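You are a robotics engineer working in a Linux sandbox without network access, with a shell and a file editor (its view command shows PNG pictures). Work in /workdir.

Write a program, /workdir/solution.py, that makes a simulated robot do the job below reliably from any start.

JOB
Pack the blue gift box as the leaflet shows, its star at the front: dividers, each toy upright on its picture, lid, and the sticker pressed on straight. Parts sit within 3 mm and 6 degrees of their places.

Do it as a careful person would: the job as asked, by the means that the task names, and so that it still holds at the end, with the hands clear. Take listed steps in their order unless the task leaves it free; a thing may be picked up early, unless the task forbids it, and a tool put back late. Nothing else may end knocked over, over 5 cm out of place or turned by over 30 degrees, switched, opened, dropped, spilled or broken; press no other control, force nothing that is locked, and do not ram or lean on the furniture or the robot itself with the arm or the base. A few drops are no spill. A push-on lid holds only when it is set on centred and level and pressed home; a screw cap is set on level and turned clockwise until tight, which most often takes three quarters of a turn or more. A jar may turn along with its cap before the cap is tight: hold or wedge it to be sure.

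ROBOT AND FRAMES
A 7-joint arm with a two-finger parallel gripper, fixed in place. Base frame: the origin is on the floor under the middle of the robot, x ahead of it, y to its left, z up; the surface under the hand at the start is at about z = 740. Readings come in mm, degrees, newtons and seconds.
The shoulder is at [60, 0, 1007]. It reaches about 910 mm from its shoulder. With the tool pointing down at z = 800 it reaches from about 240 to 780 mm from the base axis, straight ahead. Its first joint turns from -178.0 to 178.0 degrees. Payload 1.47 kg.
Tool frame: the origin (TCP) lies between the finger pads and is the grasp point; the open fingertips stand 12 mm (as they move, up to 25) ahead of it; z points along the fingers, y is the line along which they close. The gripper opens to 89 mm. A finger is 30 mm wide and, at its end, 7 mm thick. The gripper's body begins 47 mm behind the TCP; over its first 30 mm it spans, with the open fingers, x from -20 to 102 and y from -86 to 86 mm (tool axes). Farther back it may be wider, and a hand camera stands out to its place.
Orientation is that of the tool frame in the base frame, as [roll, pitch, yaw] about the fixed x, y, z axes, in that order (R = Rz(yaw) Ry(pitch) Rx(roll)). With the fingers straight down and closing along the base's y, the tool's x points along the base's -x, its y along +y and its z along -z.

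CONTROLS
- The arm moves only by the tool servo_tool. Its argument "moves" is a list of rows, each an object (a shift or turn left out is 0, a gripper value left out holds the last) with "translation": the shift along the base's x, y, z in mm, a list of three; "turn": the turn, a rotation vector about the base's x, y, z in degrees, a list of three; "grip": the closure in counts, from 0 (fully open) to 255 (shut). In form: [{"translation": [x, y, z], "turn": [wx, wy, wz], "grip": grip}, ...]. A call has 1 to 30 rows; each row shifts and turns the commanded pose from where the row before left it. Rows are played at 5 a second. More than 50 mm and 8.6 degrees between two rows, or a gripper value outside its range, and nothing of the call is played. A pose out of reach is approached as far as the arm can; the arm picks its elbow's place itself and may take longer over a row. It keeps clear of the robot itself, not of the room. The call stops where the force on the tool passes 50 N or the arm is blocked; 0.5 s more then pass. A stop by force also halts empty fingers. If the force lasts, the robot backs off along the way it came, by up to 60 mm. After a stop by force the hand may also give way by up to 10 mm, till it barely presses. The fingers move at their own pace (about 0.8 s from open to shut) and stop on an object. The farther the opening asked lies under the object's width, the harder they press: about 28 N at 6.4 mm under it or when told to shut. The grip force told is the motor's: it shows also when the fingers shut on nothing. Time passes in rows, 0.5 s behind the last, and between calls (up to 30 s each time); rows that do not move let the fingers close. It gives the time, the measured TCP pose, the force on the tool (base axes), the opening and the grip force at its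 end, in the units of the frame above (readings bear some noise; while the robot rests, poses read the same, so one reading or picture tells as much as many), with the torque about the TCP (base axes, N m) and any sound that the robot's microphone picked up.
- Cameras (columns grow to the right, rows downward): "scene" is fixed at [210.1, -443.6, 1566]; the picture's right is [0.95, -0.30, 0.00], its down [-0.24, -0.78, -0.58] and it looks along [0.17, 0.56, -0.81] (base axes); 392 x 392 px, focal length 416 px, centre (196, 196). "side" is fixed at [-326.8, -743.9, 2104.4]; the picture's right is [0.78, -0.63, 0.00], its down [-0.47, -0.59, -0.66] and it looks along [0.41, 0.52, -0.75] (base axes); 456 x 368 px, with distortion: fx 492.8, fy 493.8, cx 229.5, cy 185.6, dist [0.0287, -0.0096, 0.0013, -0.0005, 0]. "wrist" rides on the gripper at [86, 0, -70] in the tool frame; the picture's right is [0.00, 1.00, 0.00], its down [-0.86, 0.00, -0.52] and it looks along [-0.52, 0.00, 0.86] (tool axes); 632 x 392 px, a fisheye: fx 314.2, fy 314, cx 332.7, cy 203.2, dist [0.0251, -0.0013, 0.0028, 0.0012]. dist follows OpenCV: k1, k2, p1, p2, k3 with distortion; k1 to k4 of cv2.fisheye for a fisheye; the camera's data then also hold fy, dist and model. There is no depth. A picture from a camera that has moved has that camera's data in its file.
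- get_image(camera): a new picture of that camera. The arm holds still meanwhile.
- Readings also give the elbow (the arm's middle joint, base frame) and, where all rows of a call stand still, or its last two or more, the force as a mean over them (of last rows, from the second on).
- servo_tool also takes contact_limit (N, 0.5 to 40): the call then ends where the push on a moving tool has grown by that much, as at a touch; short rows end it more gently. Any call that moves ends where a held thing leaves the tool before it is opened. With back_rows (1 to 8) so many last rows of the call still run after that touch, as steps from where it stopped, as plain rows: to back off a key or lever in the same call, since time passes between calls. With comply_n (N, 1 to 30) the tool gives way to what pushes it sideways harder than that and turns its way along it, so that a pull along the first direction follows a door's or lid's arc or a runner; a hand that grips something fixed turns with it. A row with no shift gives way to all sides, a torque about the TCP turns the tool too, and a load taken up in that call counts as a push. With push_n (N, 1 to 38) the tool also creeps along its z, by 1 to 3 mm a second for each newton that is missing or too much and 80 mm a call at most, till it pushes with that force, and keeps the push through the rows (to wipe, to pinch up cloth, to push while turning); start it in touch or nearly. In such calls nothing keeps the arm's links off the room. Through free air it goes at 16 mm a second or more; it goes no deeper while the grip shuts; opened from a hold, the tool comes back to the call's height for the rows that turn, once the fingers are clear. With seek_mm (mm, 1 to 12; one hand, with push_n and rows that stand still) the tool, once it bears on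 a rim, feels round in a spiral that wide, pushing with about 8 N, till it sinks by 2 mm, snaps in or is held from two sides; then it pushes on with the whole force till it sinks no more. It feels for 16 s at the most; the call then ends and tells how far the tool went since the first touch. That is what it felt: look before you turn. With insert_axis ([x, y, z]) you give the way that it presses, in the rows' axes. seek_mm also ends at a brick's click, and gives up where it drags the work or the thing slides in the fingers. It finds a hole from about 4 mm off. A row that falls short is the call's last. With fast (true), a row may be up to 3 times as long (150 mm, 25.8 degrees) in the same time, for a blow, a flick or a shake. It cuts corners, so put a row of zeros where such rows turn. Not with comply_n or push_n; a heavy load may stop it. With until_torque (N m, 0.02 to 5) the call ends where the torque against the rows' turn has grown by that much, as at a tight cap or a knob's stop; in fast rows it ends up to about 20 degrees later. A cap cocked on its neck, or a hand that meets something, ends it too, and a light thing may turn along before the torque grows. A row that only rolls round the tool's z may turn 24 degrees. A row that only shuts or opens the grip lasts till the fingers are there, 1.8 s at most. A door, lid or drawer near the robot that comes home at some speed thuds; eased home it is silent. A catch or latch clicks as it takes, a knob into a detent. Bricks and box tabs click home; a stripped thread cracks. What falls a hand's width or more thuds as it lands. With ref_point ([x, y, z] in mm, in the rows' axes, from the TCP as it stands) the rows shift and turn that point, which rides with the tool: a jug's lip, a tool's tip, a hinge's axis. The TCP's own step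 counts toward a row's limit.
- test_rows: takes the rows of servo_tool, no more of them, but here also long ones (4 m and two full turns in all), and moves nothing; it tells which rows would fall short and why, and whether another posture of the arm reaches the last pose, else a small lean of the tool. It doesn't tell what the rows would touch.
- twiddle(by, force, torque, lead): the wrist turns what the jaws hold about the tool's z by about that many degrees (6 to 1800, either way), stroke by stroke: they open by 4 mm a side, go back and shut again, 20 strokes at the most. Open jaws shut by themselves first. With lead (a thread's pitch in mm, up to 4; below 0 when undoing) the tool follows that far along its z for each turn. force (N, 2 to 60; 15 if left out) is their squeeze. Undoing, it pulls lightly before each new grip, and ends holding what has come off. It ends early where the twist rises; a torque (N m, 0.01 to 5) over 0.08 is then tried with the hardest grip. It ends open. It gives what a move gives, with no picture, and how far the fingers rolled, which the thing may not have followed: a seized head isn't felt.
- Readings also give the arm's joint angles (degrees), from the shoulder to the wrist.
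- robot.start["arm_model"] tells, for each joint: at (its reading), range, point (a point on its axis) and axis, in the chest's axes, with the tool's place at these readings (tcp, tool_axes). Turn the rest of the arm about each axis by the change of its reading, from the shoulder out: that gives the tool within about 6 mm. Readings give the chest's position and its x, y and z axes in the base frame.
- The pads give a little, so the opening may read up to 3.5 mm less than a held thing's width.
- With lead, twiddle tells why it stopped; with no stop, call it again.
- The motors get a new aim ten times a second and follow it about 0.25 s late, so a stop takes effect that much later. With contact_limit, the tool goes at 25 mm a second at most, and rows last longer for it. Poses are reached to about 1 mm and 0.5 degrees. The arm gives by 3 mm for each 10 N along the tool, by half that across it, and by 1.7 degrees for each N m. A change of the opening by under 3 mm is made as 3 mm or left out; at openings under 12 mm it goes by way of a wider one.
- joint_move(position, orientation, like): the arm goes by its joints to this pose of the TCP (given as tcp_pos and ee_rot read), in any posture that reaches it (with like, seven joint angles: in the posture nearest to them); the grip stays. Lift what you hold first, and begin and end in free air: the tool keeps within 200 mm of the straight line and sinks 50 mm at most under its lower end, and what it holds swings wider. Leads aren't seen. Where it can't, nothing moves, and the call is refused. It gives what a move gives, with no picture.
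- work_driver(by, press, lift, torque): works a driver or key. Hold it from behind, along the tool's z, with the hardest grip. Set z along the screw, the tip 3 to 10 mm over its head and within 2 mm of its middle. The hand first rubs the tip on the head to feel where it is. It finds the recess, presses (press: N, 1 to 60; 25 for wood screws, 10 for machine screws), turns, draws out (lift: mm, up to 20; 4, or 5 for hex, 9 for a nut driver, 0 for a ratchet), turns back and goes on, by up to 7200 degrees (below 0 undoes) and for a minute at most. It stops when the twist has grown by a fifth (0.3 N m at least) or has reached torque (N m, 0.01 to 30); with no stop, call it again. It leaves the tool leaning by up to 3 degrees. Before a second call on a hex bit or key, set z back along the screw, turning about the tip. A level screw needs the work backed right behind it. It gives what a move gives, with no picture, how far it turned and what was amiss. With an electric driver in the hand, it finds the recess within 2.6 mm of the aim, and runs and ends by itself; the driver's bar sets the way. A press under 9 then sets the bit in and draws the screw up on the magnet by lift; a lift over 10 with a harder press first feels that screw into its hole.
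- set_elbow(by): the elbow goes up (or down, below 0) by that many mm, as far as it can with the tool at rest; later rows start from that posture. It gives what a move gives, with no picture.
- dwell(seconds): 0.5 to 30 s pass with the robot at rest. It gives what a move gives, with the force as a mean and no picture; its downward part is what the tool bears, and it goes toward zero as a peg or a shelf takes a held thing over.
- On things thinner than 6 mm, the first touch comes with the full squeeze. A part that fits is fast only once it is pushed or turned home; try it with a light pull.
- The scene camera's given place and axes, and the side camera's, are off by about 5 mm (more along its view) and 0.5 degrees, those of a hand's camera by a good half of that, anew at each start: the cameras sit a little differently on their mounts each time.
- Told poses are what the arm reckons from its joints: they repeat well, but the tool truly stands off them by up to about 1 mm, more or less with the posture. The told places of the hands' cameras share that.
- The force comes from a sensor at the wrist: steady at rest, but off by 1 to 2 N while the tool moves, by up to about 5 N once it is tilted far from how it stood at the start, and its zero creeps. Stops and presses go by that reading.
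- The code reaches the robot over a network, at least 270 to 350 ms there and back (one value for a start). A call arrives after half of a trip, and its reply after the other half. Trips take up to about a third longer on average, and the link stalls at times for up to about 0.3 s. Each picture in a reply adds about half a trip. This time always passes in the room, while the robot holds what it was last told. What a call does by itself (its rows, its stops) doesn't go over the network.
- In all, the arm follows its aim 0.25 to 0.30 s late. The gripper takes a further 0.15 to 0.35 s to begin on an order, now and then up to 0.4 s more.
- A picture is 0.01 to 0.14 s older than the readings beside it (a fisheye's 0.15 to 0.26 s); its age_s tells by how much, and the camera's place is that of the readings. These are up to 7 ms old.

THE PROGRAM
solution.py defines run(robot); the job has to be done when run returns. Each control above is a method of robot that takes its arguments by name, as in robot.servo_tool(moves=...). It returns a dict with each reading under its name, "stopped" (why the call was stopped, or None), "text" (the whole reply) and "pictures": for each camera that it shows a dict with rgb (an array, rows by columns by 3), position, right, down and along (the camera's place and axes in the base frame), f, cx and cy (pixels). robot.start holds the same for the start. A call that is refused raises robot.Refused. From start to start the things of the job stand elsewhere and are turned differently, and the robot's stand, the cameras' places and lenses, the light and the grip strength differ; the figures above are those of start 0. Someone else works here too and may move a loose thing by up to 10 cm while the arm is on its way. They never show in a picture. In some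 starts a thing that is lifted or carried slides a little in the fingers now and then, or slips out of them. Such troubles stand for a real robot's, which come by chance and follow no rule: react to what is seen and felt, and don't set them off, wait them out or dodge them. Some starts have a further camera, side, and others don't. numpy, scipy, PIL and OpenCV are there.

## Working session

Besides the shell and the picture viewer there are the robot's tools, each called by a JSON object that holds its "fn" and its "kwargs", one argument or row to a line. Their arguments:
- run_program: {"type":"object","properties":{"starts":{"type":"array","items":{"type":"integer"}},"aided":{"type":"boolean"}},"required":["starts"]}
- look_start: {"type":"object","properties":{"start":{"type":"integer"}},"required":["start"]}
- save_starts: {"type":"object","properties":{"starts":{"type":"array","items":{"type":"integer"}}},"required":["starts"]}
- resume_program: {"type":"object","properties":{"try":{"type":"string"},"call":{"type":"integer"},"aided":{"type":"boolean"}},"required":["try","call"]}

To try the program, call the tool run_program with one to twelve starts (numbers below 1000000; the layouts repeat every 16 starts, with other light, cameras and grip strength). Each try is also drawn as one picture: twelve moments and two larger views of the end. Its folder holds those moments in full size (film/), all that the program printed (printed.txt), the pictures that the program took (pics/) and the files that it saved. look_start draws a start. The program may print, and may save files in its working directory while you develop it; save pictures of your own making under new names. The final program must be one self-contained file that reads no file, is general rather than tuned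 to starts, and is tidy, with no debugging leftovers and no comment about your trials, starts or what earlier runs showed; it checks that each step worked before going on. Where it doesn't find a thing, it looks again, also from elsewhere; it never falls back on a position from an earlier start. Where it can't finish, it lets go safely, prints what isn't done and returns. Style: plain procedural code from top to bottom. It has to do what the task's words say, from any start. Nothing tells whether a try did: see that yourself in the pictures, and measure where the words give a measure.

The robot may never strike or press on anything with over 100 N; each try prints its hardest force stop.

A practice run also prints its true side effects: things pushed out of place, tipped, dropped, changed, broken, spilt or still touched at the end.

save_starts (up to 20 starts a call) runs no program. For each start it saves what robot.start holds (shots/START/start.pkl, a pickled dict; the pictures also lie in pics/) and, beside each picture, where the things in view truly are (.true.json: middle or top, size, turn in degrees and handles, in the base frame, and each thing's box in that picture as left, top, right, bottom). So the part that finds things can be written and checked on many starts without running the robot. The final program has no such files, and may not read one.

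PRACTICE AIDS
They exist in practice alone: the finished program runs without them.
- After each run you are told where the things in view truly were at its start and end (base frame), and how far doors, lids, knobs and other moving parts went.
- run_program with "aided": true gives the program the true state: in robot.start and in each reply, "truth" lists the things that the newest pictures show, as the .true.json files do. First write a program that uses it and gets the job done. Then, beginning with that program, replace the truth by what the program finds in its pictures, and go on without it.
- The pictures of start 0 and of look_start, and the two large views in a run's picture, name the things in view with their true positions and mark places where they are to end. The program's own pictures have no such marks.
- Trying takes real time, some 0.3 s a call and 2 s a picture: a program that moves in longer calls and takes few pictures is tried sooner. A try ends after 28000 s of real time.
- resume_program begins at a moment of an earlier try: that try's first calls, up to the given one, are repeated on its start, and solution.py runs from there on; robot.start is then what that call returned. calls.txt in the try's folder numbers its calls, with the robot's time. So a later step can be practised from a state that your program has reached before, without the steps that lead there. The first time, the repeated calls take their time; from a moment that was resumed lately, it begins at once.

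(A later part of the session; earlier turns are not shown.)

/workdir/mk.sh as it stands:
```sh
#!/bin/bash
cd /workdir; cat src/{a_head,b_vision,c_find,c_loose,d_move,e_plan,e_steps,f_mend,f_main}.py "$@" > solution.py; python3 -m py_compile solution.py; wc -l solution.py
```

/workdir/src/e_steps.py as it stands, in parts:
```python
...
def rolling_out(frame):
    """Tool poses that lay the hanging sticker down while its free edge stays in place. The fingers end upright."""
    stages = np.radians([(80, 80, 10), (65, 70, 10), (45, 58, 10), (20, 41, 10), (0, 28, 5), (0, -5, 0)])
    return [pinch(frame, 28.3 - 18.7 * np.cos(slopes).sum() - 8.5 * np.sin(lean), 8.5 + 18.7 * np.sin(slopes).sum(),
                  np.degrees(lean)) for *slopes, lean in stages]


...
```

```bash
cd /workdir; sed -i 's/pinch(frame, 28\.3 - /pinch(frame, 27.4 - /; s/inward(place, \[seen\[0\], ARM\[.pose.\]\[0\]\])/inward(place, [seen[0], ARM['"'"'aim'"'"'][0]])/' src/e_steps.py; grep -n "27.4\|miss, hand" src/e_steps.py; ./mk.sh; python3 -m pyflakes solution.py 2>&1 | head; awk 'length>125 {print FILENAME": "FNR": "length}' solution.py
cat > dev/unused.py <<'E'
import ast,re,collections
src=open('/workdir/solution.py').read()
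t=ast.parse(src)
names=[]
for n in t.body:
    if isinstance(n,ast.FunctionDef): names.append(n.name)
    elif isinstance(n,ast.Assign):
        for tg in n.targets:
            for m in ast.walk(tg):
                if isinstance(m,ast.Name): names.append(m.id)
    elif isinstance(n,(ast.Import,ast.ImportFrom)):
        names+= [a.asname or a.name for a in n.names]
loads=collections.Counter(m.id for m in ast.walk(t) if isinstance(m,ast.Name) and isinstance(m.ctx,ast.Load))
print('unused',[n for n in names if not loads[n]])
print('dups',[n for n,c in collections.Counter(names).items() if c>1])
for f in ast.walk(t):
    if isinstance(f,ast.FunctionDef):
        l={m.id for m in ast.walk(f) if isinstance(m,ast.Name) and isinstance(m.ctx,ast.Load)}
        s={m.id for m in ast.walk(f) if isinstance(m,ast.Name) and isinstance(m.ctx,ast.Store)}|{a.arg for a in f.args.args}
        if s-l-{'_'}: print(f.name,s-l-{'_'})
import builtins
allst={m.id for m in ast.walk(t) if isinstance(m,ast.Name) and isinstance(m.ctx,ast.Store)}|{a.arg for m in ast.walk(t) if isinstance(m,ast.arguments) for a in m.args+m.kwonlyargs+([m.vararg] if m.vararg else [])+([m.kwarg] if m.kwarg else [])}|{m.name for m in ast.walk(t) if isinstance(m,(ast.FunctionDef,ast.ClassDef))}|{m.name for m in ast.walk(t) if isinstance(m,ast.ExceptHandler)}|set(names)
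print('undefined',[n for n in loads if n not in allst and not hasattr(builtins,n)])
E
python3 dev/unused.py
```

```text
430:    return [pinch(frame, 27.4 - 18.7 * np.cos(slopes).sum() - 8.5 * np.sin(lean), 8.5 + 18.7 * np.sin(slopes).sum(),
442:        miss, hand = inward(place, [seen[0], ARM['aim'][0]])[:, 0]
1890 solution.py
python3.13: No module named pyflakes
solution.py: 64: 127
solution.py: 523: 128
solution.py: 983: 126
solution.py: 993: 127
solution.py: 1001: 128
solution.py: 1080: 129
solution.py: 1110: 127
solution.py: 1111: 136
solution.py: 1140: 139
solution.py: 1727: 126
solution.py: 1758: 127
unused ['run']
dups []
sticker_edges {'camera'}
undefined []
```

```bash
cd /workdir; sed -n 1,480p solution.py
```

```text
"""Packs the blue gift box: dividers, nine toys, lid and sticker.

Everything is found with the wrist camera. Lengths are in mm and angles in degrees.
A pose is a pair (place, axes) in the base frame.
"""
from functools import partial
from itertools import product

import cv2
import numpy as np
from scipy.optimize import linear_sum_assignment
from scipy.spatial.transform import Rotation

UP = np.array([0.0, 0.0, 1.0])
SHOULDER = np.array([60.0, 0.0, 1007.0])
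CAMERA = np.array([86.2, 0.0, -70.25]), Rotation.from_euler('ZX', [90, -31.15], True).as_matrix()

# Colour classes: log(R/G), log(G/B) and log brightness against the table, then their spreads.
COLOURS = {
    'wood': (0.12, 0.27, 0.0, 0.04, 0.06, 0.35),
    'white': (0.0, 0.07, 0.25, 0.04, 0.07, 0.4),
    'dark': (-0.05, -0.05, -1.05, 0.07, 0.09, 0.35),
    'blue': (-0.26, -0.5, -0.45, 0.13, 0.15, 0.5),
    'yellow': (0.19, 1.0, 0.0, 0.06, 0.35, 0.45),
    'red': (0.98, 0.12, -0.5, 0.25, 0.12, 0.5),
    'green': (-0.65, 0.5, -0.5, 0.2, 0.12, 0.5),
    'teal': (-0.7, 0.02, -0.3, 0.25, 0.09, 0.5),
    'purple': (0.32, -0.44, -0.45, 0.09, 0.14, 0.4),
    'pink': (0.46, -0.2, 0.05, 0.12, 0.08, 0.4),
    'orange': (0.58, 0.72, -0.1, 0.1, 0.18, 0.4),
    'brown': (0.31, 0.35, -0.55, 0.06, 0.12, 0.35),
}
CLASS = {name: k for k, name in enumerate(COLOURS)}

# Toys are turned shapes: (height, radius) along the outline and (upper height, colour) of the bands.
TOYS = {
    'skittle': ([(0, 11.8), (11, 15), (30.5, 7.5), (38, 7), (40, 8.2), (44, 8.7), (47.5, 7.8), (50, 5.4), (53, 1)],
                [(35, 'red'), (38.5, 'white'), (54, 'red')]),
    'tree': ([(0, 13.6), (6, 13.6), (6.1, 18), (20, 10.5), (21.5, 14.5), (34, 8.3), (36, 9), (45, 9), (53, 0.5)],
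             [(6, 'brown'), (54, 'green')]),
    'rocket': ([(0, 17), (13, 11), (42, 11), (48, 7), (53, 1)],
               [(13, 'red'), (42, 'blue'), (54, 'white')]),
    'bell': ([(0, 18.5), (8, 13.5), (22, 11.5), (27, 6), (29, 5), (37, 6.3), (47, 6.3), (51, 3)],
             [(29, 'yellow'), (54, 'brown')]),
    'lighthouse': ([(0, 16), (35, 11), (35.1, 8.7), (45, 8.7), (45.1, 9.7), (52.5, 0.5)],
                   [(11.5, 'white'), (19.5, 'red'), (35.1, 'white'), (45, 'yellow'), (54, 'dark')]),
    'toadstool': ([(0, 12.5), (33, 8), (33.1, 16), (40, 16), (48.5, 8), (52, 1)],
                  [(33, 'white'), (54, 'orange')]),
    'drum': ([(0, 16), (5.5, 16), (5.6, 14.3), (40.5, 14.3), (40.6, 16), (45.3, 16), (45.4, 13.5), (46.3, 13.5)],
             [(5.5, 'yellow'), (40.5, 'purple'), (45.4, 'yellow'), (54, 'white')]),
    'cupcake': ([(0, 12), (19.5, 16.5), (19.6, 17.3), (29.5, 16.7), (31, 12), (41, 10.5), (43.5, 4), (47, 4.8), (52.5, 1)],
                [(19.5, 'white'), (44, 'pink'), (54, 'red')]),
    'tower': ([(0, 15.3), (6, 15.3), (8, 11.5), (36, 11.5), (36.1, 14), (45, 14), (45.1, 11), (53, 0.5)],
              [(36, 'teal'), (45.1, 'white'), (54, 'teal')]),
}
# Dividers: length, colour, and place in the box (x, y, yaw).
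DIVIDERS = {'back divider': (169, 'white', (0, 24.75, 0)), 'front divider': (169, 'white', (0, -24.75, 0)),
            'right divider': (151, 'yellow', (27.75, 0, 90)), 'left divider': (151, 'yellow', (-27.75, 0, 90))}
CELLS = [(x, y) for y in (49.5, 0, -49.5) for x in (55.5, 0, -55.5)]
# How far above a toy's foot the fingertips take it.
GRIP_HEIGHT = {'drum': 41.0, 'tower': 40.0, 'toadstool': 38.0}
STICKER_HEIGHT = 75.5
# Half the length and width of the ground that things cover.
FOOTPRINTS = {'box': (88, 79), 'lid': (92, 83), 'sticker': (20, 20), 'leaflet': (200, 150), **dict.fromkeys(DIVIDERS, (90, 8))}

# Spreads of a fit (shift and turn in the thing's own axes) for a thing that stands on something level.
STANDING = (15, 15, 0, 0, 0, 8)
# How far the hand can pitch before more than its fingertips touch the table.
PITCHES = (-55, 47)

W = {'table': 740.0, 'mount': np.zeros(6), 'wood': np.array([150.0, 132.0, 100.0]),
     'seen': {}, 'home': {}, 'fallen': set(), 'failed': [], 'closed': False, 'miss': np.zeros(3)}
ARM = {}
LOAD = {}


class Trouble(Exception):
    """A step did not work out."""


def require(fine, trouble):
    if not fine:
        raise Trouble(trouble)


# ---------------------------------------------------------------- geometry

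def turn(vector):
    return Rotation.from_rotvec(vector, degrees=True).as_matrix()


def about_z(angle):
    return turn(angle * UP)


def unit(v):
    return v / np.linalg.norm(v, axis=-1, keepdims=True)


def wrap(angle):
    return (angle + 180) % 360 - 180


def heading(v):
    return np.degrees(np.arctan2(v[1], v[0]))


def bearing(place):
    return heading(place - SHOULDER)


def tilt(pose):
    return np.degrees(np.arccos(np.clip(pose[1][2, 2], -1, 1)))


def upright(x, y, height, yaw=0.0):
    return np.array([x, y, W['table'] + height]), about_z(yaw)


def outward(pose, points):
    """Points of a pose's own frame, in the base frame."""
    return np.asarray(points, float) @ pose[1].T + pose[0]


def inward(pose, points):
    return (np.asarray(points, float) - pose[0]) @ pose[1]


def compose(pose, local):
    return outward(pose, local[0]), pose[1] @ local[1]


def inverse(pose):
    return -pose[0] @ pose[1], pose[1].T


def turned(pose, vector):
    return pose[0], pose[1] @ turn(vector)


def raised(pose, height):
    return pose[0] + height * UP, pose[1]


def apart(a, b):
    """The distance and the angle between two poses."""
    return np.linalg.norm(a[0] - b[0]), np.degrees(Rotation.from_matrix(a[1] @ b[1].T).magnitude())


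def nudged(pose, change):
    """The pose after a shift and a turn in its own axes."""
    return outward(pose, change[:3]), pose[1] @ turn(change[3:6])


def grid(xs, ys, zs=(0,)):
    return np.stack(np.meshgrid(xs, ys, zs, indexing='ij'), -1).reshape(-1, 3).astype(float)


def tip_reach(width):
    """How far the fingertips stand ahead of the TCP."""
    return np.interp(width, [0, 6, 11, 22, 33, 44, 67, 89], [24.4, 25.1, 25.4, 25.4, 24.9, 23.7, 19.6, 12.2])


# ---------------------------------------------------------------- pictures

def eye(view):
    return compose(nudged(view['tool'], W['mount']), CAMERA)


def project(view, points):
    q = inward(eye(view), points)
    off = np.hypot(q[..., 0], q[..., 1]) + 1e-9
    angle = np.minimum(np.arctan2(off, q[..., 2]), 1.4)
    bent = angle * np.polyval(view['lens'], angle * angle)
    return q[..., :2] * (bent / off)[..., None] * view['focal'] + view['centre']


def sample(image, pixels):
    flat = pixels.reshape(-1, 2)
    padded = np.resize(flat, (len(flat) // 1024 + 1, 1024, 2)).astype(np.float32)
    values = cv2.remap(image, padded, None, cv2.INTER_LINEAR)
    return values.reshape((-1,) + image.shape[2:])[:len(flat)].reshape(pixels.shape[:-1] + image.shape[2:])


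def features(rgb):
    logs = np.log(np.maximum(rgb, 0) + 10)
    return np.stack([logs[..., 0] - logs[..., 1], logs[..., 1] - logs[..., 2], np.log(rgb.mean(-1) + 10)], -1)


def sharpened(rgb):
    """Gives each pixel the colour of its calmest neighbour, so that few mixed colours stay along the edges."""
    unrest = sum(cv2.Sobel(rgb, -1, k, 1 - k) ** 2 for k in (0, 1)).sum(-1)
    shifts = [(i, j) for i in (0, -1, 1) for j in (0, -1, 1)]
    calmest = np.argmin([np.roll(unrest, shift, (0, 1)) for shift in shifts], axis=0)
    return np.choose(calmest[..., None], [np.roll(rgb, shift, (0, 1)) for shift in shifts])


def make_view(picture, width):
    """A picture with its camera, a likelihood map for each colour class and a mask of what the fingers leave free."""
    axes = Rotation.from_matrix(np.array([picture['right'], picture['down'], picture['along']]).T).as_matrix()
    tool = compose((np.array(picture['position'], float), axes), inverse(CAMERA))
    view = {'tool': tool,
            'lens': np.append(np.array(picture['dist'][:4])[::-1], 1.0),
            'focal': np.array([picture['f'], picture['fy']]),
            'centre': np.array([picture['cx'], picture['cy']]) - 0.5}
    rgb = cv2.GaussianBlur(picture['rgb'].astype(np.float32), (0, 0), 0.6)
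    raw = features(rgb)
    wood = (abs(raw[..., 0] - 0.13) < 0.11) & (abs(raw[..., 1] - 0.31) < 0.13) & (rgb[..., 1] > 55)
    if wood.mean() > 0.03:
        W['wood'] = np.median(rgb[wood], axis=0)
    view['rgb'] = rgb * (np.array([150, 132, 100]) / W['wood']).astype(np.float32)
    seen = features(sharpened(view['rgb'])) - np.float32([0, 0, np.log(137)])
    table = np.float32(list(COLOURS.values()))
    odds = np.array([(1 + (((seen - row[:3]) / row[3:]) ** 2).sum(-1) / 5) ** -4 / row[3:].prod() ** 0.5
                     for row in table])
    free = np.ones(rgb.shape[:2], np.uint8)
    tip = tip_reach(width)
    for side in (-1, 1):
        for inner, outer, ahead in ((-0.5, 8.5, 0), (0, 14, 16), (0, 30, 36)):
            part = grid((-18, 17), side * (width / 2 + np.array([inner, outer])), (tip + 1 - ahead, -47))
            hull = cv2.convexHull(np.round(project(view, outward(tool, part))).astype(np.int32))
            cv2.fillConvexPoly(free, hull, 0)
    view['free'] = (free * (rgb.max(-1) > 4)).astype(np.float32)
    view['class'] = (odds / odds.sum(0)).astype(np.float32)
    return view


# ---------------------------------------------------------------- fitting edges

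def edge(start, end, out, colour, step=4.0):
    """Rows (point, tangent, outward direction, class) along a straight edge that has the colour inside."""
    start, end = np.array(start, float), np.array(end, float)
    count = max(3, int(np.linalg.norm(end - start) / step))
    points = start + (np.arange(count)[:, None] + 0.5) / count * (end - start)
    return np.hstack([points, np.tile([*unit(end - start), *out, CLASS[colour]], (count, 1))])


def block_outline(low, high, colour, camera, step=4.0):
    """The outline of a block as it is seen from a camera place given in the block's frame."""
    ends, rows = np.array([low, high], float), []
    for along in range(3):
        a, b = (along + 1) % 3, (along + 2) % 3
        for i, j in ((0, 0), (0, 1), (1, 0), (1, 1)):
            corners = ends.copy()
            corners[:, a], corners[:, b] = ends[i, a], ends[j, b]
            out = np.zeros(3)
            out[a], out[b] = 2 * i - 1, 2 * j - 1
            facing = (camera - corners[0]) * out > 0
            if facing[a] != facing[b]:
                rows.append(edge(corners[0], corners[1], out, colour, step))
    return np.vstack(rows)


def find_edges(view, pose, rows, reach):
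    """Seeks each edge point up to reach pixels across its edge. Gives those found and how many are in sight."""
    points = outward(pose, rows[:, :3])
    pixels = project(view, points)
    tangent = unit(project(view, points + 0.2 * rows[:, 3:6] @ pose[1].T) - pixels)
    normal = tangent[:, ::-1] * [1, -1]
    normal *= np.sign(((project(view, points + 0.2 * rows[:, 6:9] @ pose[1].T) - pixels) * normal).sum(1))[:, None]
    steps = np.arange(-reach - 2, reach + 2.1, 0.5)
    line = pixels[:, None] + steps[:, None] * normal[:, None]
    inside = np.zeros(line.shape[:2])
    for k in np.unique(rows[:, 9]).astype(int):
        inside[rows[:, 9] == k] = sample(view['class'][k], line[rows[:, 9] == k])
    free = sample(view['free'], line) > 0.99
    drop = (inside[:, :-8] + inside[:, 1:-7] - inside[:, 7:-1] - inside[:, 8:]) / 2 * free[:, :-8] * free[:, 8:]
    best = (drop * (1 - 0.3 * (steps[4:-4] / reach) ** 2)).argmax(1)
    found = drop[np.arange(len(rows)), best] > 0.4
    offset = steps[4:-4][best]
    near = np.arange(-2.5, 2.6, 0.5)
    for _ in range(2):
        colours = sample(view['rgb'], pixels[:, None] + (offset[:, None] + near)[..., None] * normal[:, None])
        contrast = colours[:, :2].mean(1) - colours[:, -2:].mean(1)
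        slope = np.maximum((-np.diff(colours, axis=1) * contrast[:, None]).sum(2), 0) ** 2 + 1e-9
        offset = offset + slope @ (near[1:] - 0.25) / slope.sum(1)
    in_sight = free[:, len(steps) // 2].sum()
    return rows[found, :3], (pixels + offset[:, None] * normal)[found], normal[found], in_sight


def robust_solve(residuals, x, spread, scale):
    """Gauss-Newton on pixel residuals that leaves outliers aside. spread is the prior; 0 fixes a value."""
    free = np.flatnonzero(spread)
    x = x.copy()
    for _ in range(4):
        r = residuals(x)
        slope = np.array([(residuals(x + 0.05 * np.eye(len(x))[k]) - r) / 0.05 for k in free]).T
        weight = 1 / (1 + (r / scale) ** 2) ** 2
        normal = slope.T @ (slope * weight[:, None]) + np.diag(1 / spread[free] ** 2)
        x[free] -= np.linalg.solve(normal, slope.T @ (weight * r) + x[free] / spread[free] ** 2)
    return x, residuals(x)


def fit_edges(views, model, pose, spread, reach=12):
    """Fits a pose to edges. model(camera place) gives them; spread has six more values to fit the camera's mount.

    Gives the pose and the share of the edges in sight that agree with it.
    """
    spread = np.array(spread, float)
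    mount = W['mount'].copy()
    x = np.zeros(len(spread))

    def placed(values):
        if len(values) > 6:
            W['mount'] = mount + values[6:]
        return nudged(pose, values)

    def residuals(values):
        now = placed(values)
        return np.concatenate([((project(view, outward(now, points)) - pixels) * normals).sum(1)
                               for view, (points, pixels, normals, _) in zip(views, hits)])

    for limit in (reach, reach, reach / 2, 3, 2):
        now = placed(x)
        hits = [find_edges(view, now, model(inward(now, eye(view)[0])), round(limit)) for view in views]
        x, errors = robust_solve(residuals, x, spread, limit / 2)
    return placed(x), (abs(errors) < 1.2).sum() / max(sum(hit[3] for hit in hits), 10)


# ---------------------------------------------------------------- matching colours

def toy_rings(kind, step=15):
    """Rings along a toy's outline, about its middle, and the class of each band between two of them."""
    outline, bands = np.array(TOYS[kind][0]), TOYS[kind][1]
    tops = np.array([top for top, _ in bands])
    heights = np.union1d(outline[:, 0], tops[:-1])
    circle = np.array([about_z(angle)[:, 0] for angle in range(0, 360, step)])
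    rings = np.interp(heights, *outline.T)[:, None, None] * circle + (heights - 26)[:, None, None] * UP
    return rings, [CLASS[bands[k][1]] for k in np.searchsorted(tops, heights[1:] - 0.01)]


def toy_foot(kind, pose):
    """The height of a toy's lowest point."""
    return outward(pose, toy_rings(kind)[0])[..., 2].min()


def unhidden(camera, places, points, kind, margin):
    """Which points, seen at or about places, no wall and no divider of another kind hides from a camera."""
    screens = [(compose(W['seen'][name], (about_z(yaw) @ [0, aside, height], about_z(yaw))), 2 * half + 6, height)
               for name, x, y, height in (('box', 85, 76, 62), ('lid', 90, 81, 22)) if name in W['seen']
               for yaw, half, aside in ((0, x, y), (90, y, x), (180, x, y), (270, y, x))]
    screens += [(pose, DIVIDERS[name][0], 36) for name, pose in W['seen'].items() if name in DIVIDERS and name != kind]
    clear = np.ones(len(points), bool)
    for pose, length, height in screens:
        source, ends, aims = (inward(pose, one) for one in (camera, places, points))
        x, _, z = (source + (aims - source) * source[1] / (source[1] - aims[:, [1]] + 1e-9)).T
        behind = ends[..., 1] * np.sign(source[1]) < margin
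        clear &= ~behind | (abs(x) > length / 2 + margin) | (abs(z + height / 2) > height / 2 + margin)
    return clear


def window(view, place, size):
    """The part of a view about a place, at size mm to a pixel: what each class gains and weighs at each pixel."""
    camera = eye(view)[0]
    axes = np.linalg.svd((place - camera)[None])[2][[1, 2]]
    axes = np.vstack([axes, unit(place - camera)]).T
    span = np.arange(-55, 55, size)
    points = place + grid(span, span)[:, [1, 0]] @ axes[:, :2].T
    pixels = project(view, points)
    weights = sample(view['free'], pixels) * unhidden(camera, place, points, None, 0)
    weights = weights * np.where(np.arange(len(CLASS)) == CLASS['white'], 0.4, 1.0)[:, None]
    shown = np.array([sample(layer, pixels) for layer in view['class']])
    # In the shade blue looks dark, so dark pixels don't speak against blue.
    unsure = np.outer(np.arange(len(CLASS)) == CLASS['blue'], shown[CLASS['dark']])
    gains, weights = (2 * shown - 1 + unsure) * weights, (1 - unsure) * weights
    return {'eye': (camera, axes), 'focal': np.linalg.norm(place - camera) / size, 'centre': 55 / size,
            'shape': (len(span), len(span)), 'gains': gains, 'weights': weights}


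def cover(rings, classes, pose, part):
    """Paints a toy into a window. Gives, for each class, what it gains there and the weight of the pixels it covers."""
    seen = inward(part['eye'], outward(pose, rings))
    pixels = np.int32(16 * (seen[..., :2] / seen[..., 2:] * part['focal'] + part['centre']))
    canvas = np.zeros(part['shape'], np.uint8)
    middles = (rings[1:, 0, 2] + rings[:-1, 0, 2]) / 2
    for k in np.argsort(-abs(middles - inward(pose, part['eye'][0])[2])):
        cv2.fillConvexPoly(canvas, cv2.convexHull(pixels[k:k + 2].reshape(-1, 2)), classes[k], shift=4)
    painted = np.flatnonzero(canvas)
    where = canvas.ravel()[painted], painted
    return np.array([np.bincount(where[0], part[name][where], len(CLASS)) for name in ('gains', 'weights')])


def main_colours(kind):
    return sorted({colour for _, colour in TOYS[kind][1]} - {'white', 'brown', 'dark'})


def likeness(views, kind, pose):
    """How well the views show each one of a toy's colours at a pose, from 0 to 1."""
    gains, weights = sum(cover(*toy_rings(kind), pose, window(view, pose[0], 1.0)) for view in views)
    shares = (gains + weights + 2) / (2 * weights + 40)
    return np.exp(np.average(np.log(shares), weights=np.sqrt(weights) + 40 * np.isin(list(CLASS), main_colours(kind))))


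def fit_toy(views, kind, pose, spread, size=0.5):
    """Moves a toy, within the spread in its own axes, until it covers its colours. Gives the pose and the agreement."""
    spread = np.array(spread, float)
    rings, classes = toy_rings(kind)
    parts = [window(view, pose[0], size) for view in views]
    moves = np.diag([1, 1, 1, 2.5, 2.5, 2.5])[spread > 0]
    pairs = [a + sign * b for k, a in enumerate(moves) for b in moves[:k] for sign in (-1, 1)]
    moves = np.vstack([moves] + pairs)

    def worth(change):
        now = nudged(pose, change)
        gain, weight = sum(cover(rings, classes, now, part) for part in parts).sum(1) * size ** 2
        gain -= 50 * max(W['table'] - 1 - outward(now, rings)[..., 2].min(), 0) ** 2
        return gain - 5 * ((change / np.maximum(spread, 1e-6)) ** 2).sum(), gain / max(weight, 300 * len(views))

    x = np.zeros(6)
    best = worth(x)
    for step in size * np.array([8, 4, 2, 1, 0.5]):
        for _ in range(10):
            before = best
            for change in np.vstack([moves, -moves]):
                tried = worth(x + step * change)
                if tried[0] > best[0]:
                    x, best = x + step * change, tried
            if best is before:
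                break
    return nudged(pose, x), best[1]


def centre_toy(view, kind, pose):
    """Seen from straight above, a standing toy is a set of circles. Gives the pose at their centre, and their roundness."""
    camera = eye(view)[0]
    widest = max(radius * (camera[2] - pose[0][2]) / (camera[2] - pose[0][2] + 26 - height)
                 for height, radius in TOYS[kind][0])
    spokes = np.array([about_z(angle)[:, 0] for angle in range(0, 360, 10)])
    logs = np.log(view['rgb'] + 10)
    place = pose[0]
    for step, count in ((1.0, 9), (0.3, 4), (0.1, 3)):
        places = place + step * grid(range(-count, count + 1), range(-count, count + 1))
        circles = np.arange(3, widest + 2.5, max(step, 0.4))[:, None, None] * spokes
        slopes = np.diff(sample(logs, project(view, places[:, None, None] + circles)), axis=1)
        slopes /= np.linalg.norm(slopes, axis=-1, keepdims=True) + 0.1 * max(step, 0.4)
        even = (slopes.mean(2) ** 2).sum((1, 2))
        roundness = even / ((slopes ** 2).mean(2).sum((1, 2)) + 1e-9)
        best = (even * roundness).argmax()
        place = places[best]
    return (place, pose[1]), roundness[best]


# ---------------------------------------------------------------- models

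def lid_edges(camera):
    rows = [block_outline((-92, -83, 0), (92, 83, 22), 'blue', camera)]
    for a in (-1, 1):
        for b in (-1, 1):
            rows.append(edge((a * 8.25, b * 25, 22), (a * 8.25, b * 80, 22), (-a, 0, 0), 'blue'))
            rows.append(edge((a * 58, b * 8.25, 22), (a * 89, b * 8.25, 22), (0, -b, 0), 'blue'))
    rows = np.vstack(rows)
    return rows[(abs(rows[:, 0]) > 8) & (abs(rows[:, 1]) > 8)]


def box_edges(camera):
    if W['closed']:
        rows = lid_edges(camera - 44 * UP)
        return rows[rows[:, 2] > 1] + np.append(44 * UP, np.zeros(7))
    return block_outline((-88, -79, 0), (88, 79, 62), 'blue', camera)


def divider_edges(kind, camera):
    """The rim of a divider's top edge, about the middle of that edge. From close by, only the camera's end of it."""
    length, colour, _ = DIVIDERS[kind]
    end = length / 2
    rows = [edge((1 - end, 1.5 * side, 0), (end - 1, 1.5 * side, 0), (0, side, 0), colour, 2) for side in (-1, 1)]
    rows += [edge((side * end, -0.8, 0), (side * end, 0.8, 0), (side, 0, 0), colour, 0.16) for side in (-1, 1)]
    rows = np.vstack(rows)
    return rows if camera[2] > 130 else rows[rows[:, 0] * np.sign(camera[0]) > end - 10]


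def plate_edges(kind, pose, camera):
    """The outline of a divider that lies at about this pose, as far as nothing hides it."""
    length, colour, _ = DIVIDERS[kind]
    rows = block_outline((-length / 2, -1.5, -36), (length / 2, 1.5, 0), colour, camera, 2)
    points = outward(pose, rows[:, :3])
    return rows[unhidden(outward(pose, camera), points, points, kind, 4) | (np.arange(len(rows)) == 0)]


def sticker_edges(camera):
```

```bash
cd /workdir; sed -n 480,860p solution.py
```

```text
def sticker_edges(camera):
    rows = [edge((22 * a, low, 0), (22 * a, high, 0), (a, 0, 0), 'white', 2) for a in (-1, 1)
            for low, high in ((-27, -6), (7, 27))]
    return np.vstack(rows + [edge((-21, 28 * b, 0), (21, 28 * b, 0), (0, b, 0), 'white', 2) for b in (-1, 1)])


def laid_edges(camera):
    """On the lid the sticker ends where the blue begins; its printed frame can't be taken for that."""
    rows = sticker_edges(camera)
    return np.hstack([rows[:, :6], -rows[:, 6:9], np.full((len(rows), 1), CLASS['blue'])])


def free_end_edges(camera):
    """The sticker's end as it slopes down to the lid, about the middle of its free edge."""
    rows = laid_edges(camera)
    rows = rows[rows[:, 1] > 12] - 28 * np.eye(10)[1]
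    return np.hstack([(rows[:, :9].reshape(-1, 3) @ turn([25, 0, 0])).reshape(-1, 9), rows[:, 9:]])


def frame_marks(x, y):
    return np.vstack([grid(np.arange(-x, x, 3), (-y, y)), grid((-x, x), np.arange(-y, y, 3))])


def pattern(kind):
    """How a thing looks from above: a height, the span of yaws, and (marks, classes, weight) terms."""
    if kind == 'box' and W['closed']:
        return 65, *pattern('lid')[1:]
    if kind == 'box':
        return 55, 180, [(frame_marks(86, 77), ['blue'], 0.6),
                         (grid(range(-60, 61, 6), range(-54, 55, 6)), ['white'], 0.5)]
    if kind == 'lid':
        cross = np.vstack([grid(range(-84, 85, 3), (-3, 3)), grid((-3, 3), range(-75, 76, 3))])
        quarters = grid(np.r_[-84:-17:6, 18:85:6], np.r_[-78:-17:6, 18:79:6])
        return 22, 180, [(quarters, ['blue'], 0.6), (cross, ['yellow'], 0.4), (frame_marks(102, 93), ['blue'], -0.4)]
    if kind == 'sticker':
        feeder = np.vstack([grid(range(-39, 40, 6), range(36, 80, 6)), grid((-39, -30, 30, 39), range(12, 36, 6))])
        return STICKER_HEIGHT, 360, [(frame_marks(18, 24), ['white', 'pink'], 0.4), (feeder, ['dark'], 0.4),
                                     (grid(range(-12, 13, 3), range(-21, -2, 3)), ['pink'], 0.6),
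                                     (grid((-33, 33), range(-27, -8, 3)), ['white'], -0.3)]
    if kind == 'leaflet':
        xs = range(-200, 201, 6)
        sheet, foot = grid(xs, range(6, 120, 6)), grid(xs, (3, 6, 9))
        table = np.vstack([grid(xs, (-12, -9, -6)), grid(np.r_[-245:-215:3, 215:245:3], (0, 6, 12))])
        return 0, 360, [(sheet, ['white', 'blue'], 0.6), (sheet, ['blue'], 5.0), (foot, ['white'], 0.6), (table, ['wood'], 0.8)]
    if kind in DIVIDERS:
        length, colour, _ = DIVIDERS[kind]
        xs = np.arange(6 - length / 2, length / 2 - 5, 3)
        return 41, 180, [(grid(xs, (0,)), [colour], 1.0), (grid(xs, (-12, 12)), ['white', 'blue', 'dark'], -1.0),
                         (grid(xs, (-6, 6)), [colour], -0.4),
                         (grid((-length / 2 - 8, length / 2 + 8), (0,)), [colour], -0.2)]
    colours = sorted({colour for _, colour in TOYS[kind][1]})
    disc, ring = grid(range(-15, 16, 3), range(-15, 16, 3)), frame_marks(33, 33)
    terms = [(disc, [colour], 8.0) for colour in main_colours(kind)]
    return 26, 1, terms + [(disc, colours, 0.6), (ring, colours, -0.6), (ring, ['wood'], 0.6)]


# ---------------------------------------------------------------- searching

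def ranked(found):
    """Pairs of something and its score, the best first."""
    return sorted(found, key=lambda one: -one[1])


def share(view, names):
    """How likely each pixel is to have one of these colours."""
    return sum(view['class'][CLASS[name]] for name in names)


def clearness(view, points):
    """How well a view shows these points: near, steep and free of the fingers."""
    way = eye(view)[0] - points
    distance = np.linalg.norm(way, axis=-1)
    return sample(view['free'], project(view, points)) * (way[..., 2] / distance) ** 2 * (300 / distance) ** 2


def best_views(views, point, count):
    spots = point + grid((-25, 0, 25), (-25, 0, 25))
    return sorted(views, key=lambda view: -clearness(view, spots).min())[:count]


def scan(views, kind, count, taken=()):
    """The likeliest places of a thing on a plan of the table that is made from the views."""
    height, span, terms = pattern(kind)
    xs = np.arange(-840, 840, 3.0)
    plan = grid(xs + 60, xs, (W['table'] + height,)).reshape(len(xs), len(xs), 3)
    weights = [clearness(view, plan) ** 3 for view in views]
    pixels = [project(view, plan) for view in views]
    layers = [sum(w * sample(share(view, names), at) for view, w, at in zip(views, weights, pixels))
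              / (sum(weights) + 1e-4) for _, names, _ in terms]
    layers = [cv2.GaussianBlur(layer.astype(np.float32), (0, 0), 0.5) for layer in layers]
    best, yaws = np.full(plan.shape[:2], -1.0), np.zeros(plan.shape[:2])
    for yaw in np.arange(0, span, 2.5 if kind in DIVIDERS else 6):
        score = 0
        for (marks, _, weight), layer in zip(terms, layers):
            cells = np.round(marks @ about_z(yaw).T / 3).astype(int)[:, :2]
            half = abs(cells).max()
            kernel = np.zeros((2 * half + 1,) * 2, np.float32)
            np.add.at(kernel, tuple((cells + half).T), weight / len(marks))
            score = score + np.minimum(cv2.filter2D(layer, -1, kernel), 1 if weight <= 1 else 0.6 / (len(terms) - 3))
        yaws[score > best] = yaw
        best = np.maximum(best, score)
    best[np.hypot(xs[:, None], xs) > 840] = -1
    for pose, half in taken:
        best[(abs(inward(pose, plan)[..., :2]) < half).all(-1)] = -1
    found = []
    for _ in range(count):
        i, j = np.unravel_index(best.argmax(), best.shape)
        found.append(((plan[i, j].copy(), about_z(yaws[i, j])), best[i, j]))
        near = abs(inward(found[-1][0], plan))
        best[(near[..., 0] < (120 if kind in DIVIDERS else 27)) & (near[..., 1] < 27)] = -1
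    return found


def within_box(place):
    return (abs(inward(W['seen']['box'], place)[:2]) < (85, 76)).all()


def refit_toy(view, kind, pose):
    rough, agreement = fit_toy([view], kind, pose, (15, 15, 0, 0, 0, 0))
    if agreement > 0.25 and apart(rough, pose)[0] > 6:
        return rough
    pose, roundness = centre_toy(view, kind, pose)
    return pose if roundness > 0.42 and (agreement > 0.25 or within_box(pose[0])) else None


def refit_divider(view, kind, pose):
    """Its two ends tell where a standing divider is along its length, and whether it is down in its rack."""
    model = partial(divider_edges, kind)
    pose, agreement = ranked(fit_edges([view], model, (outward(pose, (shift, 0, 0)), pose[1]), (15, 15, 6, 0, 0, 8), 16)
                             for shift in sorted(range(-48, 49, 12), key=abs))[0]
    if abs(pose[0][2] - W['table'] - 41) < 4:
        pose, agreement = fit_edges([view], model, upright(*pose[0][:2], 41, heading(pose[1][:, 0])), STANDING, 8)
    return pose if agreement > 0.75 else None


def refit(view, kind, pose, spread=STANDING, reach=16):
    """The pose of a thing after fitting it to a view, or None where that doesn't show it there."""
    if kind in TOYS:
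        return refit_toy(view, kind, pose)
    if kind in DIVIDERS and spread == STANDING:
        return refit_divider(view, kind, pose)
    models = {'box': box_edges, 'lid': lid_edges, 'sticker': sticker_edges, 'laid': laid_edges, 'free end': free_end_edges}
    pose, agreement = fit_edges([view], models.get(kind, partial(divider_edges, kind)), pose, spread, reach)
    return pose if agreement > 0.5 else None


def seek(views, kind, taken=()):
    """Where the views show a thing on the table, the likeliest place first."""
    found = []
    for pose, score in scan(views, kind, 6 if kind in TOYS else 3, taken):
        near = best_views(views, pose[0], 2)
        if kind in TOYS:
            fits = [fit_toy([view], kind, pose, (15, 15, 0, 0, 0, 0), 1.0) for view in near]
            pose, agreement = ranked(fits)[0]
            score = (score + agreement) / 2 - 0.13
        elif kind in ('box', 'lid') and score > 0.45:
            base = outward(pose, (0, 0, W['table'] - pose[0][2]))
            fits = [fit_edges(near, box_edges if kind == 'box' else lid_edges, (base, pose[1] @ about_z(yaw)),
                              (15, 15, 2, 0, 0, 8), 14) for yaw in (0, 90)]
            pose, score = ranked(fits)[0]
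        if score > 0.3:
            found.append((pose, score))
    return ranked(found)


def match(view, points, classes):
    """For each set of points, how well their colours agree with the view, from -1 to 1."""
    pixels = project(view, points)
    gain = np.full(pixels.shape[:-1], -1.0)
    for k in np.unique(classes):
        gain[..., classes == k] += 2 * sample(view['class'][k], pixels[..., classes == k, :])
    weight = np.where(classes == CLASS['white'], 0.4, 1.0)
    return gain * sample(view['free'], pixels) @ weight / weight.sum()


def floor_picture(kind):
    """Marks on a toy's picture, about the middle of its cell, and their classes."""
    outline, bands = TOYS[kind]
    spots = grid(range(-18, 19), range(1, 53))
    spots = spots[abs(spots[:, 0]) < np.interp(spots[:, 1], *np.array(outline).T, right=0)]
    band = np.searchsorted([top for top, _ in bands], spots[:, 1])
    return (spots - [0, 26.5, 0]) * 0.735 + 4 * UP, np.array([CLASS[colour] for _, colour in bands])[band]


def read_floor(views, box):
    """The box's pose with its star at the front, and the cell whose picture shows each toy."""
    floor_view = best_views(views, box[0], 1)[0]
    readings = []
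    for yaw in (0, 180):
        pose = box[0], box[1] @ about_z(yaw)
        scores = [match(floor_view, outward(pose, [marks + [x, y, 0] for x, y in CELLS]), classes)
                  for marks, classes in map(floor_picture, TOYS)]
        _, cells = linear_sum_assignment(scores, maximize=True)
        star = outward(pose, grid(range(-4, 5, 2), (-79,), range(24, 43, 2)))
        shown = [sample(view['class'][CLASS['yellow']] * view['free'], project(view, star)).mean()
                 for view in views if inward(pose, eye(view)[0])[1] < -160]
        readings.append((np.array(scores)[range(9), cells].mean() + max(shown, default=0), pose, cells))
    _, pose, cells = max(readings, key=lambda reading: reading[0])
    return pose, {kind: CELLS[cell] for cell, kind in sorted(zip(cells, TOYS))}


# ---------------------------------------------------------------- things that lie or lean in any way

def any_toy_pose(views, kind, place):
    """The best fit of a toy about the first view's line of sight to a place, and its score. In doubt it stands."""
    rings, classes = toy_rings(kind)
    camera = eye(views[0])[0]
    leans = [about_z(yaw) @ turn([0, lean, 0]) for lean, step in ((0, 360), (45, 45), (90, 30), (135, 45), (180, 360))
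             for yaw in range(0, 360, step)]

    def rated(poses, spot):
        parts = [window(view, spot, 2.0) for view in views]
        return [(pose, sum(cover(rings[:, ::2], classes, pose, part)[0].sum() for part in parts)) for pose in poses]

    starts = []
    for height in (14, 32, 50, 70, 95):
        spot = place + (camera - place) * (W['table'] + height - place[2]) / (camera[2] - place[2])
        starts += rated([(spot + shift * axes[:, 2], axes) for axes in leans for shift in (-7, 7)], spot)
    fits = [fit_toy(views, kind, pose, (20, 20, 20, 40, 40, 0), 1.5)[0] for pose, _ in ranked(starts)[:5]]
    pose = ranked(rated([fit], fit[0])[0] for fit in fits)[0][0]
    pose, agreement = fit_toy(views, kind, pose, (20, 20, 20, 40, 40, 0), 0.7)
    score = np.sqrt(max(agreement, 0.05) * likeness(views, kind, pose)) * (toy_foot(kind, pose) < W['table'] + 82)
    standing = fit_toy(views, kind, upright(*pose[0][:2], 26 + 4 * within_box(pose[0])), (20, 20, 0, 0, 0, 0), 1.0)[0]
    (_, gain), (_, standing_gain) = rated([pose, standing], pose[0])
    return standing if standing_gain > 0.82 * gain else pose, score


def hunt(views, terms, near, wobble):
    """The poses about a place that put marks on their colours, by a random search."""
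    random = np.random.default_rng(0)
    middle = terms[0][0].mean(0)

    def worth(x):
        axes = Rotation.from_euler('xyz', x[:, 3:], True).as_matrix()
        score = np.zeros(len(x))
        for (marks, _, weight), layer in zip(terms, layers):
            points = x[:, None, :3] + (marks - middle) @ axes.transpose(0, 2, 1)
            score += weight * np.mean([sample(one, project(view, points)) for view, one in zip(views, layer)], (0, 2))
            score -= 0.02 * (weight > 0) * np.maximum(W['table'] - points[..., 2].min(1), 0)
        return score

    x = random.uniform(-1, 1, (30000, 6)) * [100, 100, 48, wobble, 60, 90] + [*near[:2], W['table'] + 50, 0, 0, 0]
    for blur, keep, rounds in ((6, 1500, 50), (3, 600, 80), (1.5, 150, 80)):
        layers = [[cv2.GaussianBlur(share(view, names) * view['free'] + 0.4 * (1 - view['free']), (0, 0), blur)
                   for view in views] for _, names, _ in terms]
        x = x[np.argsort(-worth(x))[:keep]]
        scores = worth(x)
        for _ in range(rounds):
            tried = x + random.normal(0, blur, x.shape) * [1, 1, 1, 3, 0.7, 0.7] * random.uniform(0.3, 1.6, (keep, 1))
            gained = worth(tried)
            x[gained > scores], scores = tried[gained > scores], np.maximum(gained, scores)
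    found = []
    for one, score in ranked(zip(x, scores)):
        axes = Rotation.from_euler('xyz', one[3:], True).as_matrix()
        pose = one[:3] - axes @ middle, axes
        if all(np.greater(apart(pose, other), (6, 15)).any() for other, _ in found):
            found.append((pose, score))
    return found[:4]


def other_edge(divider):
    return nudged(divider, np.array([0, 0, -36, 180, 0, 0]))


def slot_contrast(views, kind, pose):
    """How much more the faces show slots where a divider at this pose has them than at its other edge."""
    def shown(view, heights):
        slots = grid((-aside, aside), (0,), heights)[:, None]
        inside, beside = (np.log(sample(view['rgb'], project(view, outward(pose, slots + grid(xs, (0,))))) + 10)
                          for xs in (np.linspace(-1.5, 1.5, 5), (-6, 6)))
        return np.linalg.norm(inside - beside.mean(1, keepdims=True), axis=-1).max(1).mean()

    aside, sign = (27.75, 1) if DIVIDERS[kind][0] > 160 else (24.75, -1)
    return sign * np.mean([shown(view, (-5, -8, -11)) - shown(view, (-25, -28, -31)) for view in views])


def stamp(view, points, size):
    """A mask of the pixels about some points."""
    rows, columns = view['free'].shape
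    hits = np.histogram2d(*project(view, points).T, (np.arange(columns + 1) - 0.5, np.arange(rows + 1) - 0.5))[0].T
    return cv2.dilate(np.uint8(hits > 0), np.ones((size, size))) > 0


def divider_face(kind, step):
    half = DIVIDERS[kind][0] / 2
    return grid(np.arange(step / 2 - half, half, step), (0,), np.arange(step / 2 - 36, 0, step))


def without_lookalikes(view, kind):
    """The view without what else has a divider's colour: its twin, the box's lining and all that reaches the border."""
    colour, box = DIVIDERS[kind][1], W['seen']['box']
    known = np.zeros(view['free'].shape, bool)
    for name, pose in W['seen'].items():
        if name in DIVIDERS and name != kind and DIVIDERS[name][1] == colour:
            known |= stamp(view, outward(pose, divider_face(name, 1.5)), 7)
    if colour == 'white':
        pictures = np.vstack([marks[classes != CLASS['white']] + [*W['cells'][toy], 0]
                              for toy, (marks, classes) in zip(TOYS, map(floor_picture, TOYS))])
        opening = grid(range(-85, 86), range(-76, 77), (62,))
        known |= stamp(view, outward(box, opening), 3) & ~stamp(view, outward(box, pictures), 3)
        labels = cv2.connectedComponents(cv2.dilate(np.uint8((share(view, [colour]) > 0.4) & ~known), np.ones((5, 5))))[1]
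        border = np.concatenate([labels[0], labels[-1], labels[:, 0], labels[:, -1]])
        known |= np.isin(labels, border[border > 0])
    return dict(view, free=view['free'] * ~known)


def face_share(views, kind, pose):
    """How much of a divider's face, where the views show it, has its colour."""
    face = outward(pose, divider_face(kind, 3))
    coloured = total = 0
    for view in views:
        camera, pixels = eye(view)[0], project(view, face)
        weights = sample(view['free'], pixels) * unhidden(camera, face, face, kind, 0)
        weights = weights * abs(unit(face - camera) @ pose[1][:, 1])
        coloured, total = coloured + weights @ sample(share(view, [DIVIDERS[kind][1]]), pixels), total + weights.sum()
    return coloured / (total + 60)


def any_divider_pose(views, kind, place):
    length, colour, _ = DIVIDERS[kind]
    xs = np.linspace(3 - length / 2, length / 2 - 3, 12)
    halo = np.vstack([grid(xs[::2], (0,), (-42, 6)), grid(xs[1::2], (-7, 7), (-18,)),
                      grid((-length / 2 - 6, length / 2 + 6), (0,), range(-30, -5, 6))])
    terms = [(grid(xs, (0,), (-4, -18, -32)), [colour], 1.0), (halo, [colour], -0.7)]
    telling = [without_lookalikes(view, kind) for view in views]
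    fits = []
    for pose, _ in hunt(telling, terms, place, 90):
        pose, agreement = fit_edges(telling, partial(plate_edges, kind, pose), pose, (8, 8, 8, 15, 8, 8), 8)
        pose = pose if slot_contrast(views, kind, pose) > 0 else other_edge(pose)
        fits.append((pose, np.sqrt(agreement) * face_share(telling, kind, pose)))
    return ranked(fits)[0]


def any_lid_pose(views, kind, place):
    terms = [(marks[::5] + 22 * UP, names, weight) for marks, names, weight in pattern(kind)[2]]
    return ranked(fit_edges(views, lid_edges, turned(pose, yaw * UP), (10, 10, 15, 8, 8, 8), 14)
                  for pose, _ in hunt(views, terms, place, 50) for yaw in (0, 90))[0]


def on_table(place):
    """True for a place in front of the robot and of the leaflet, and no higher than things can lie."""
    behind = (abs(inward(W['seen']['leaflet'], place)[:2]) < (260, 140)).all()
    return (200 < np.hypot(*(place - SHOULDER)[:2]) < 830 and -60 < bearing(place) < 120
            and place[2] < W['table'] + 115 and not behind)


def any_pose(views, kind, place):
    """The likeliest pose of a toy, a divider or the lid near a place, and its score."""
    finder = any_toy_pose if kind in TOYS else any_divider_pose if kind in DIVIDERS else any_lid_pose
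    pose, score = finder(best_views(views, place, 4), kind, place)
    return pose, score * on_table(pose[0])


# ---------------------------------------------------------------- moving

def pointing(yaw, pitch=0.0):
    """Tool axes with the fingers down and the camera looking toward yaw; pitch raises its gaze."""
    return about_z(yaw) @ turn([0, -pitch, 0]) @ np.diag([-1.0, 1.0, -1.0])


def polar(angle, radius, height):
    return np.append(SHOULDER[:2], W['table'] + height) + about_z(angle)[:, 0] * radius


def camera_at(place, height, axes):
    """The tool pose that has the camera at a height straight above a place."""
    return np.append(place[:2], W['table'] + height) - axes @ (CAMERA[0] + W['mount'][:3]), axes


def overhead(place, height, offset, pitch):
    """A tool pose from which the camera gazes at a place; offset is its yaw against the bearing."""
    axes = pointing(bearing(place) + offset, pitch)
    gaze = axes @ CAMERA[1][:, 2]
    return camera_at(place + gaze * (height - 30) / gaze[2], height, axes)


def tips_at(place, axes, width):
    """The tool pose that has the fingertips at a place."""
    return place - tip_reach(width) * axes[:, 2], axes
```

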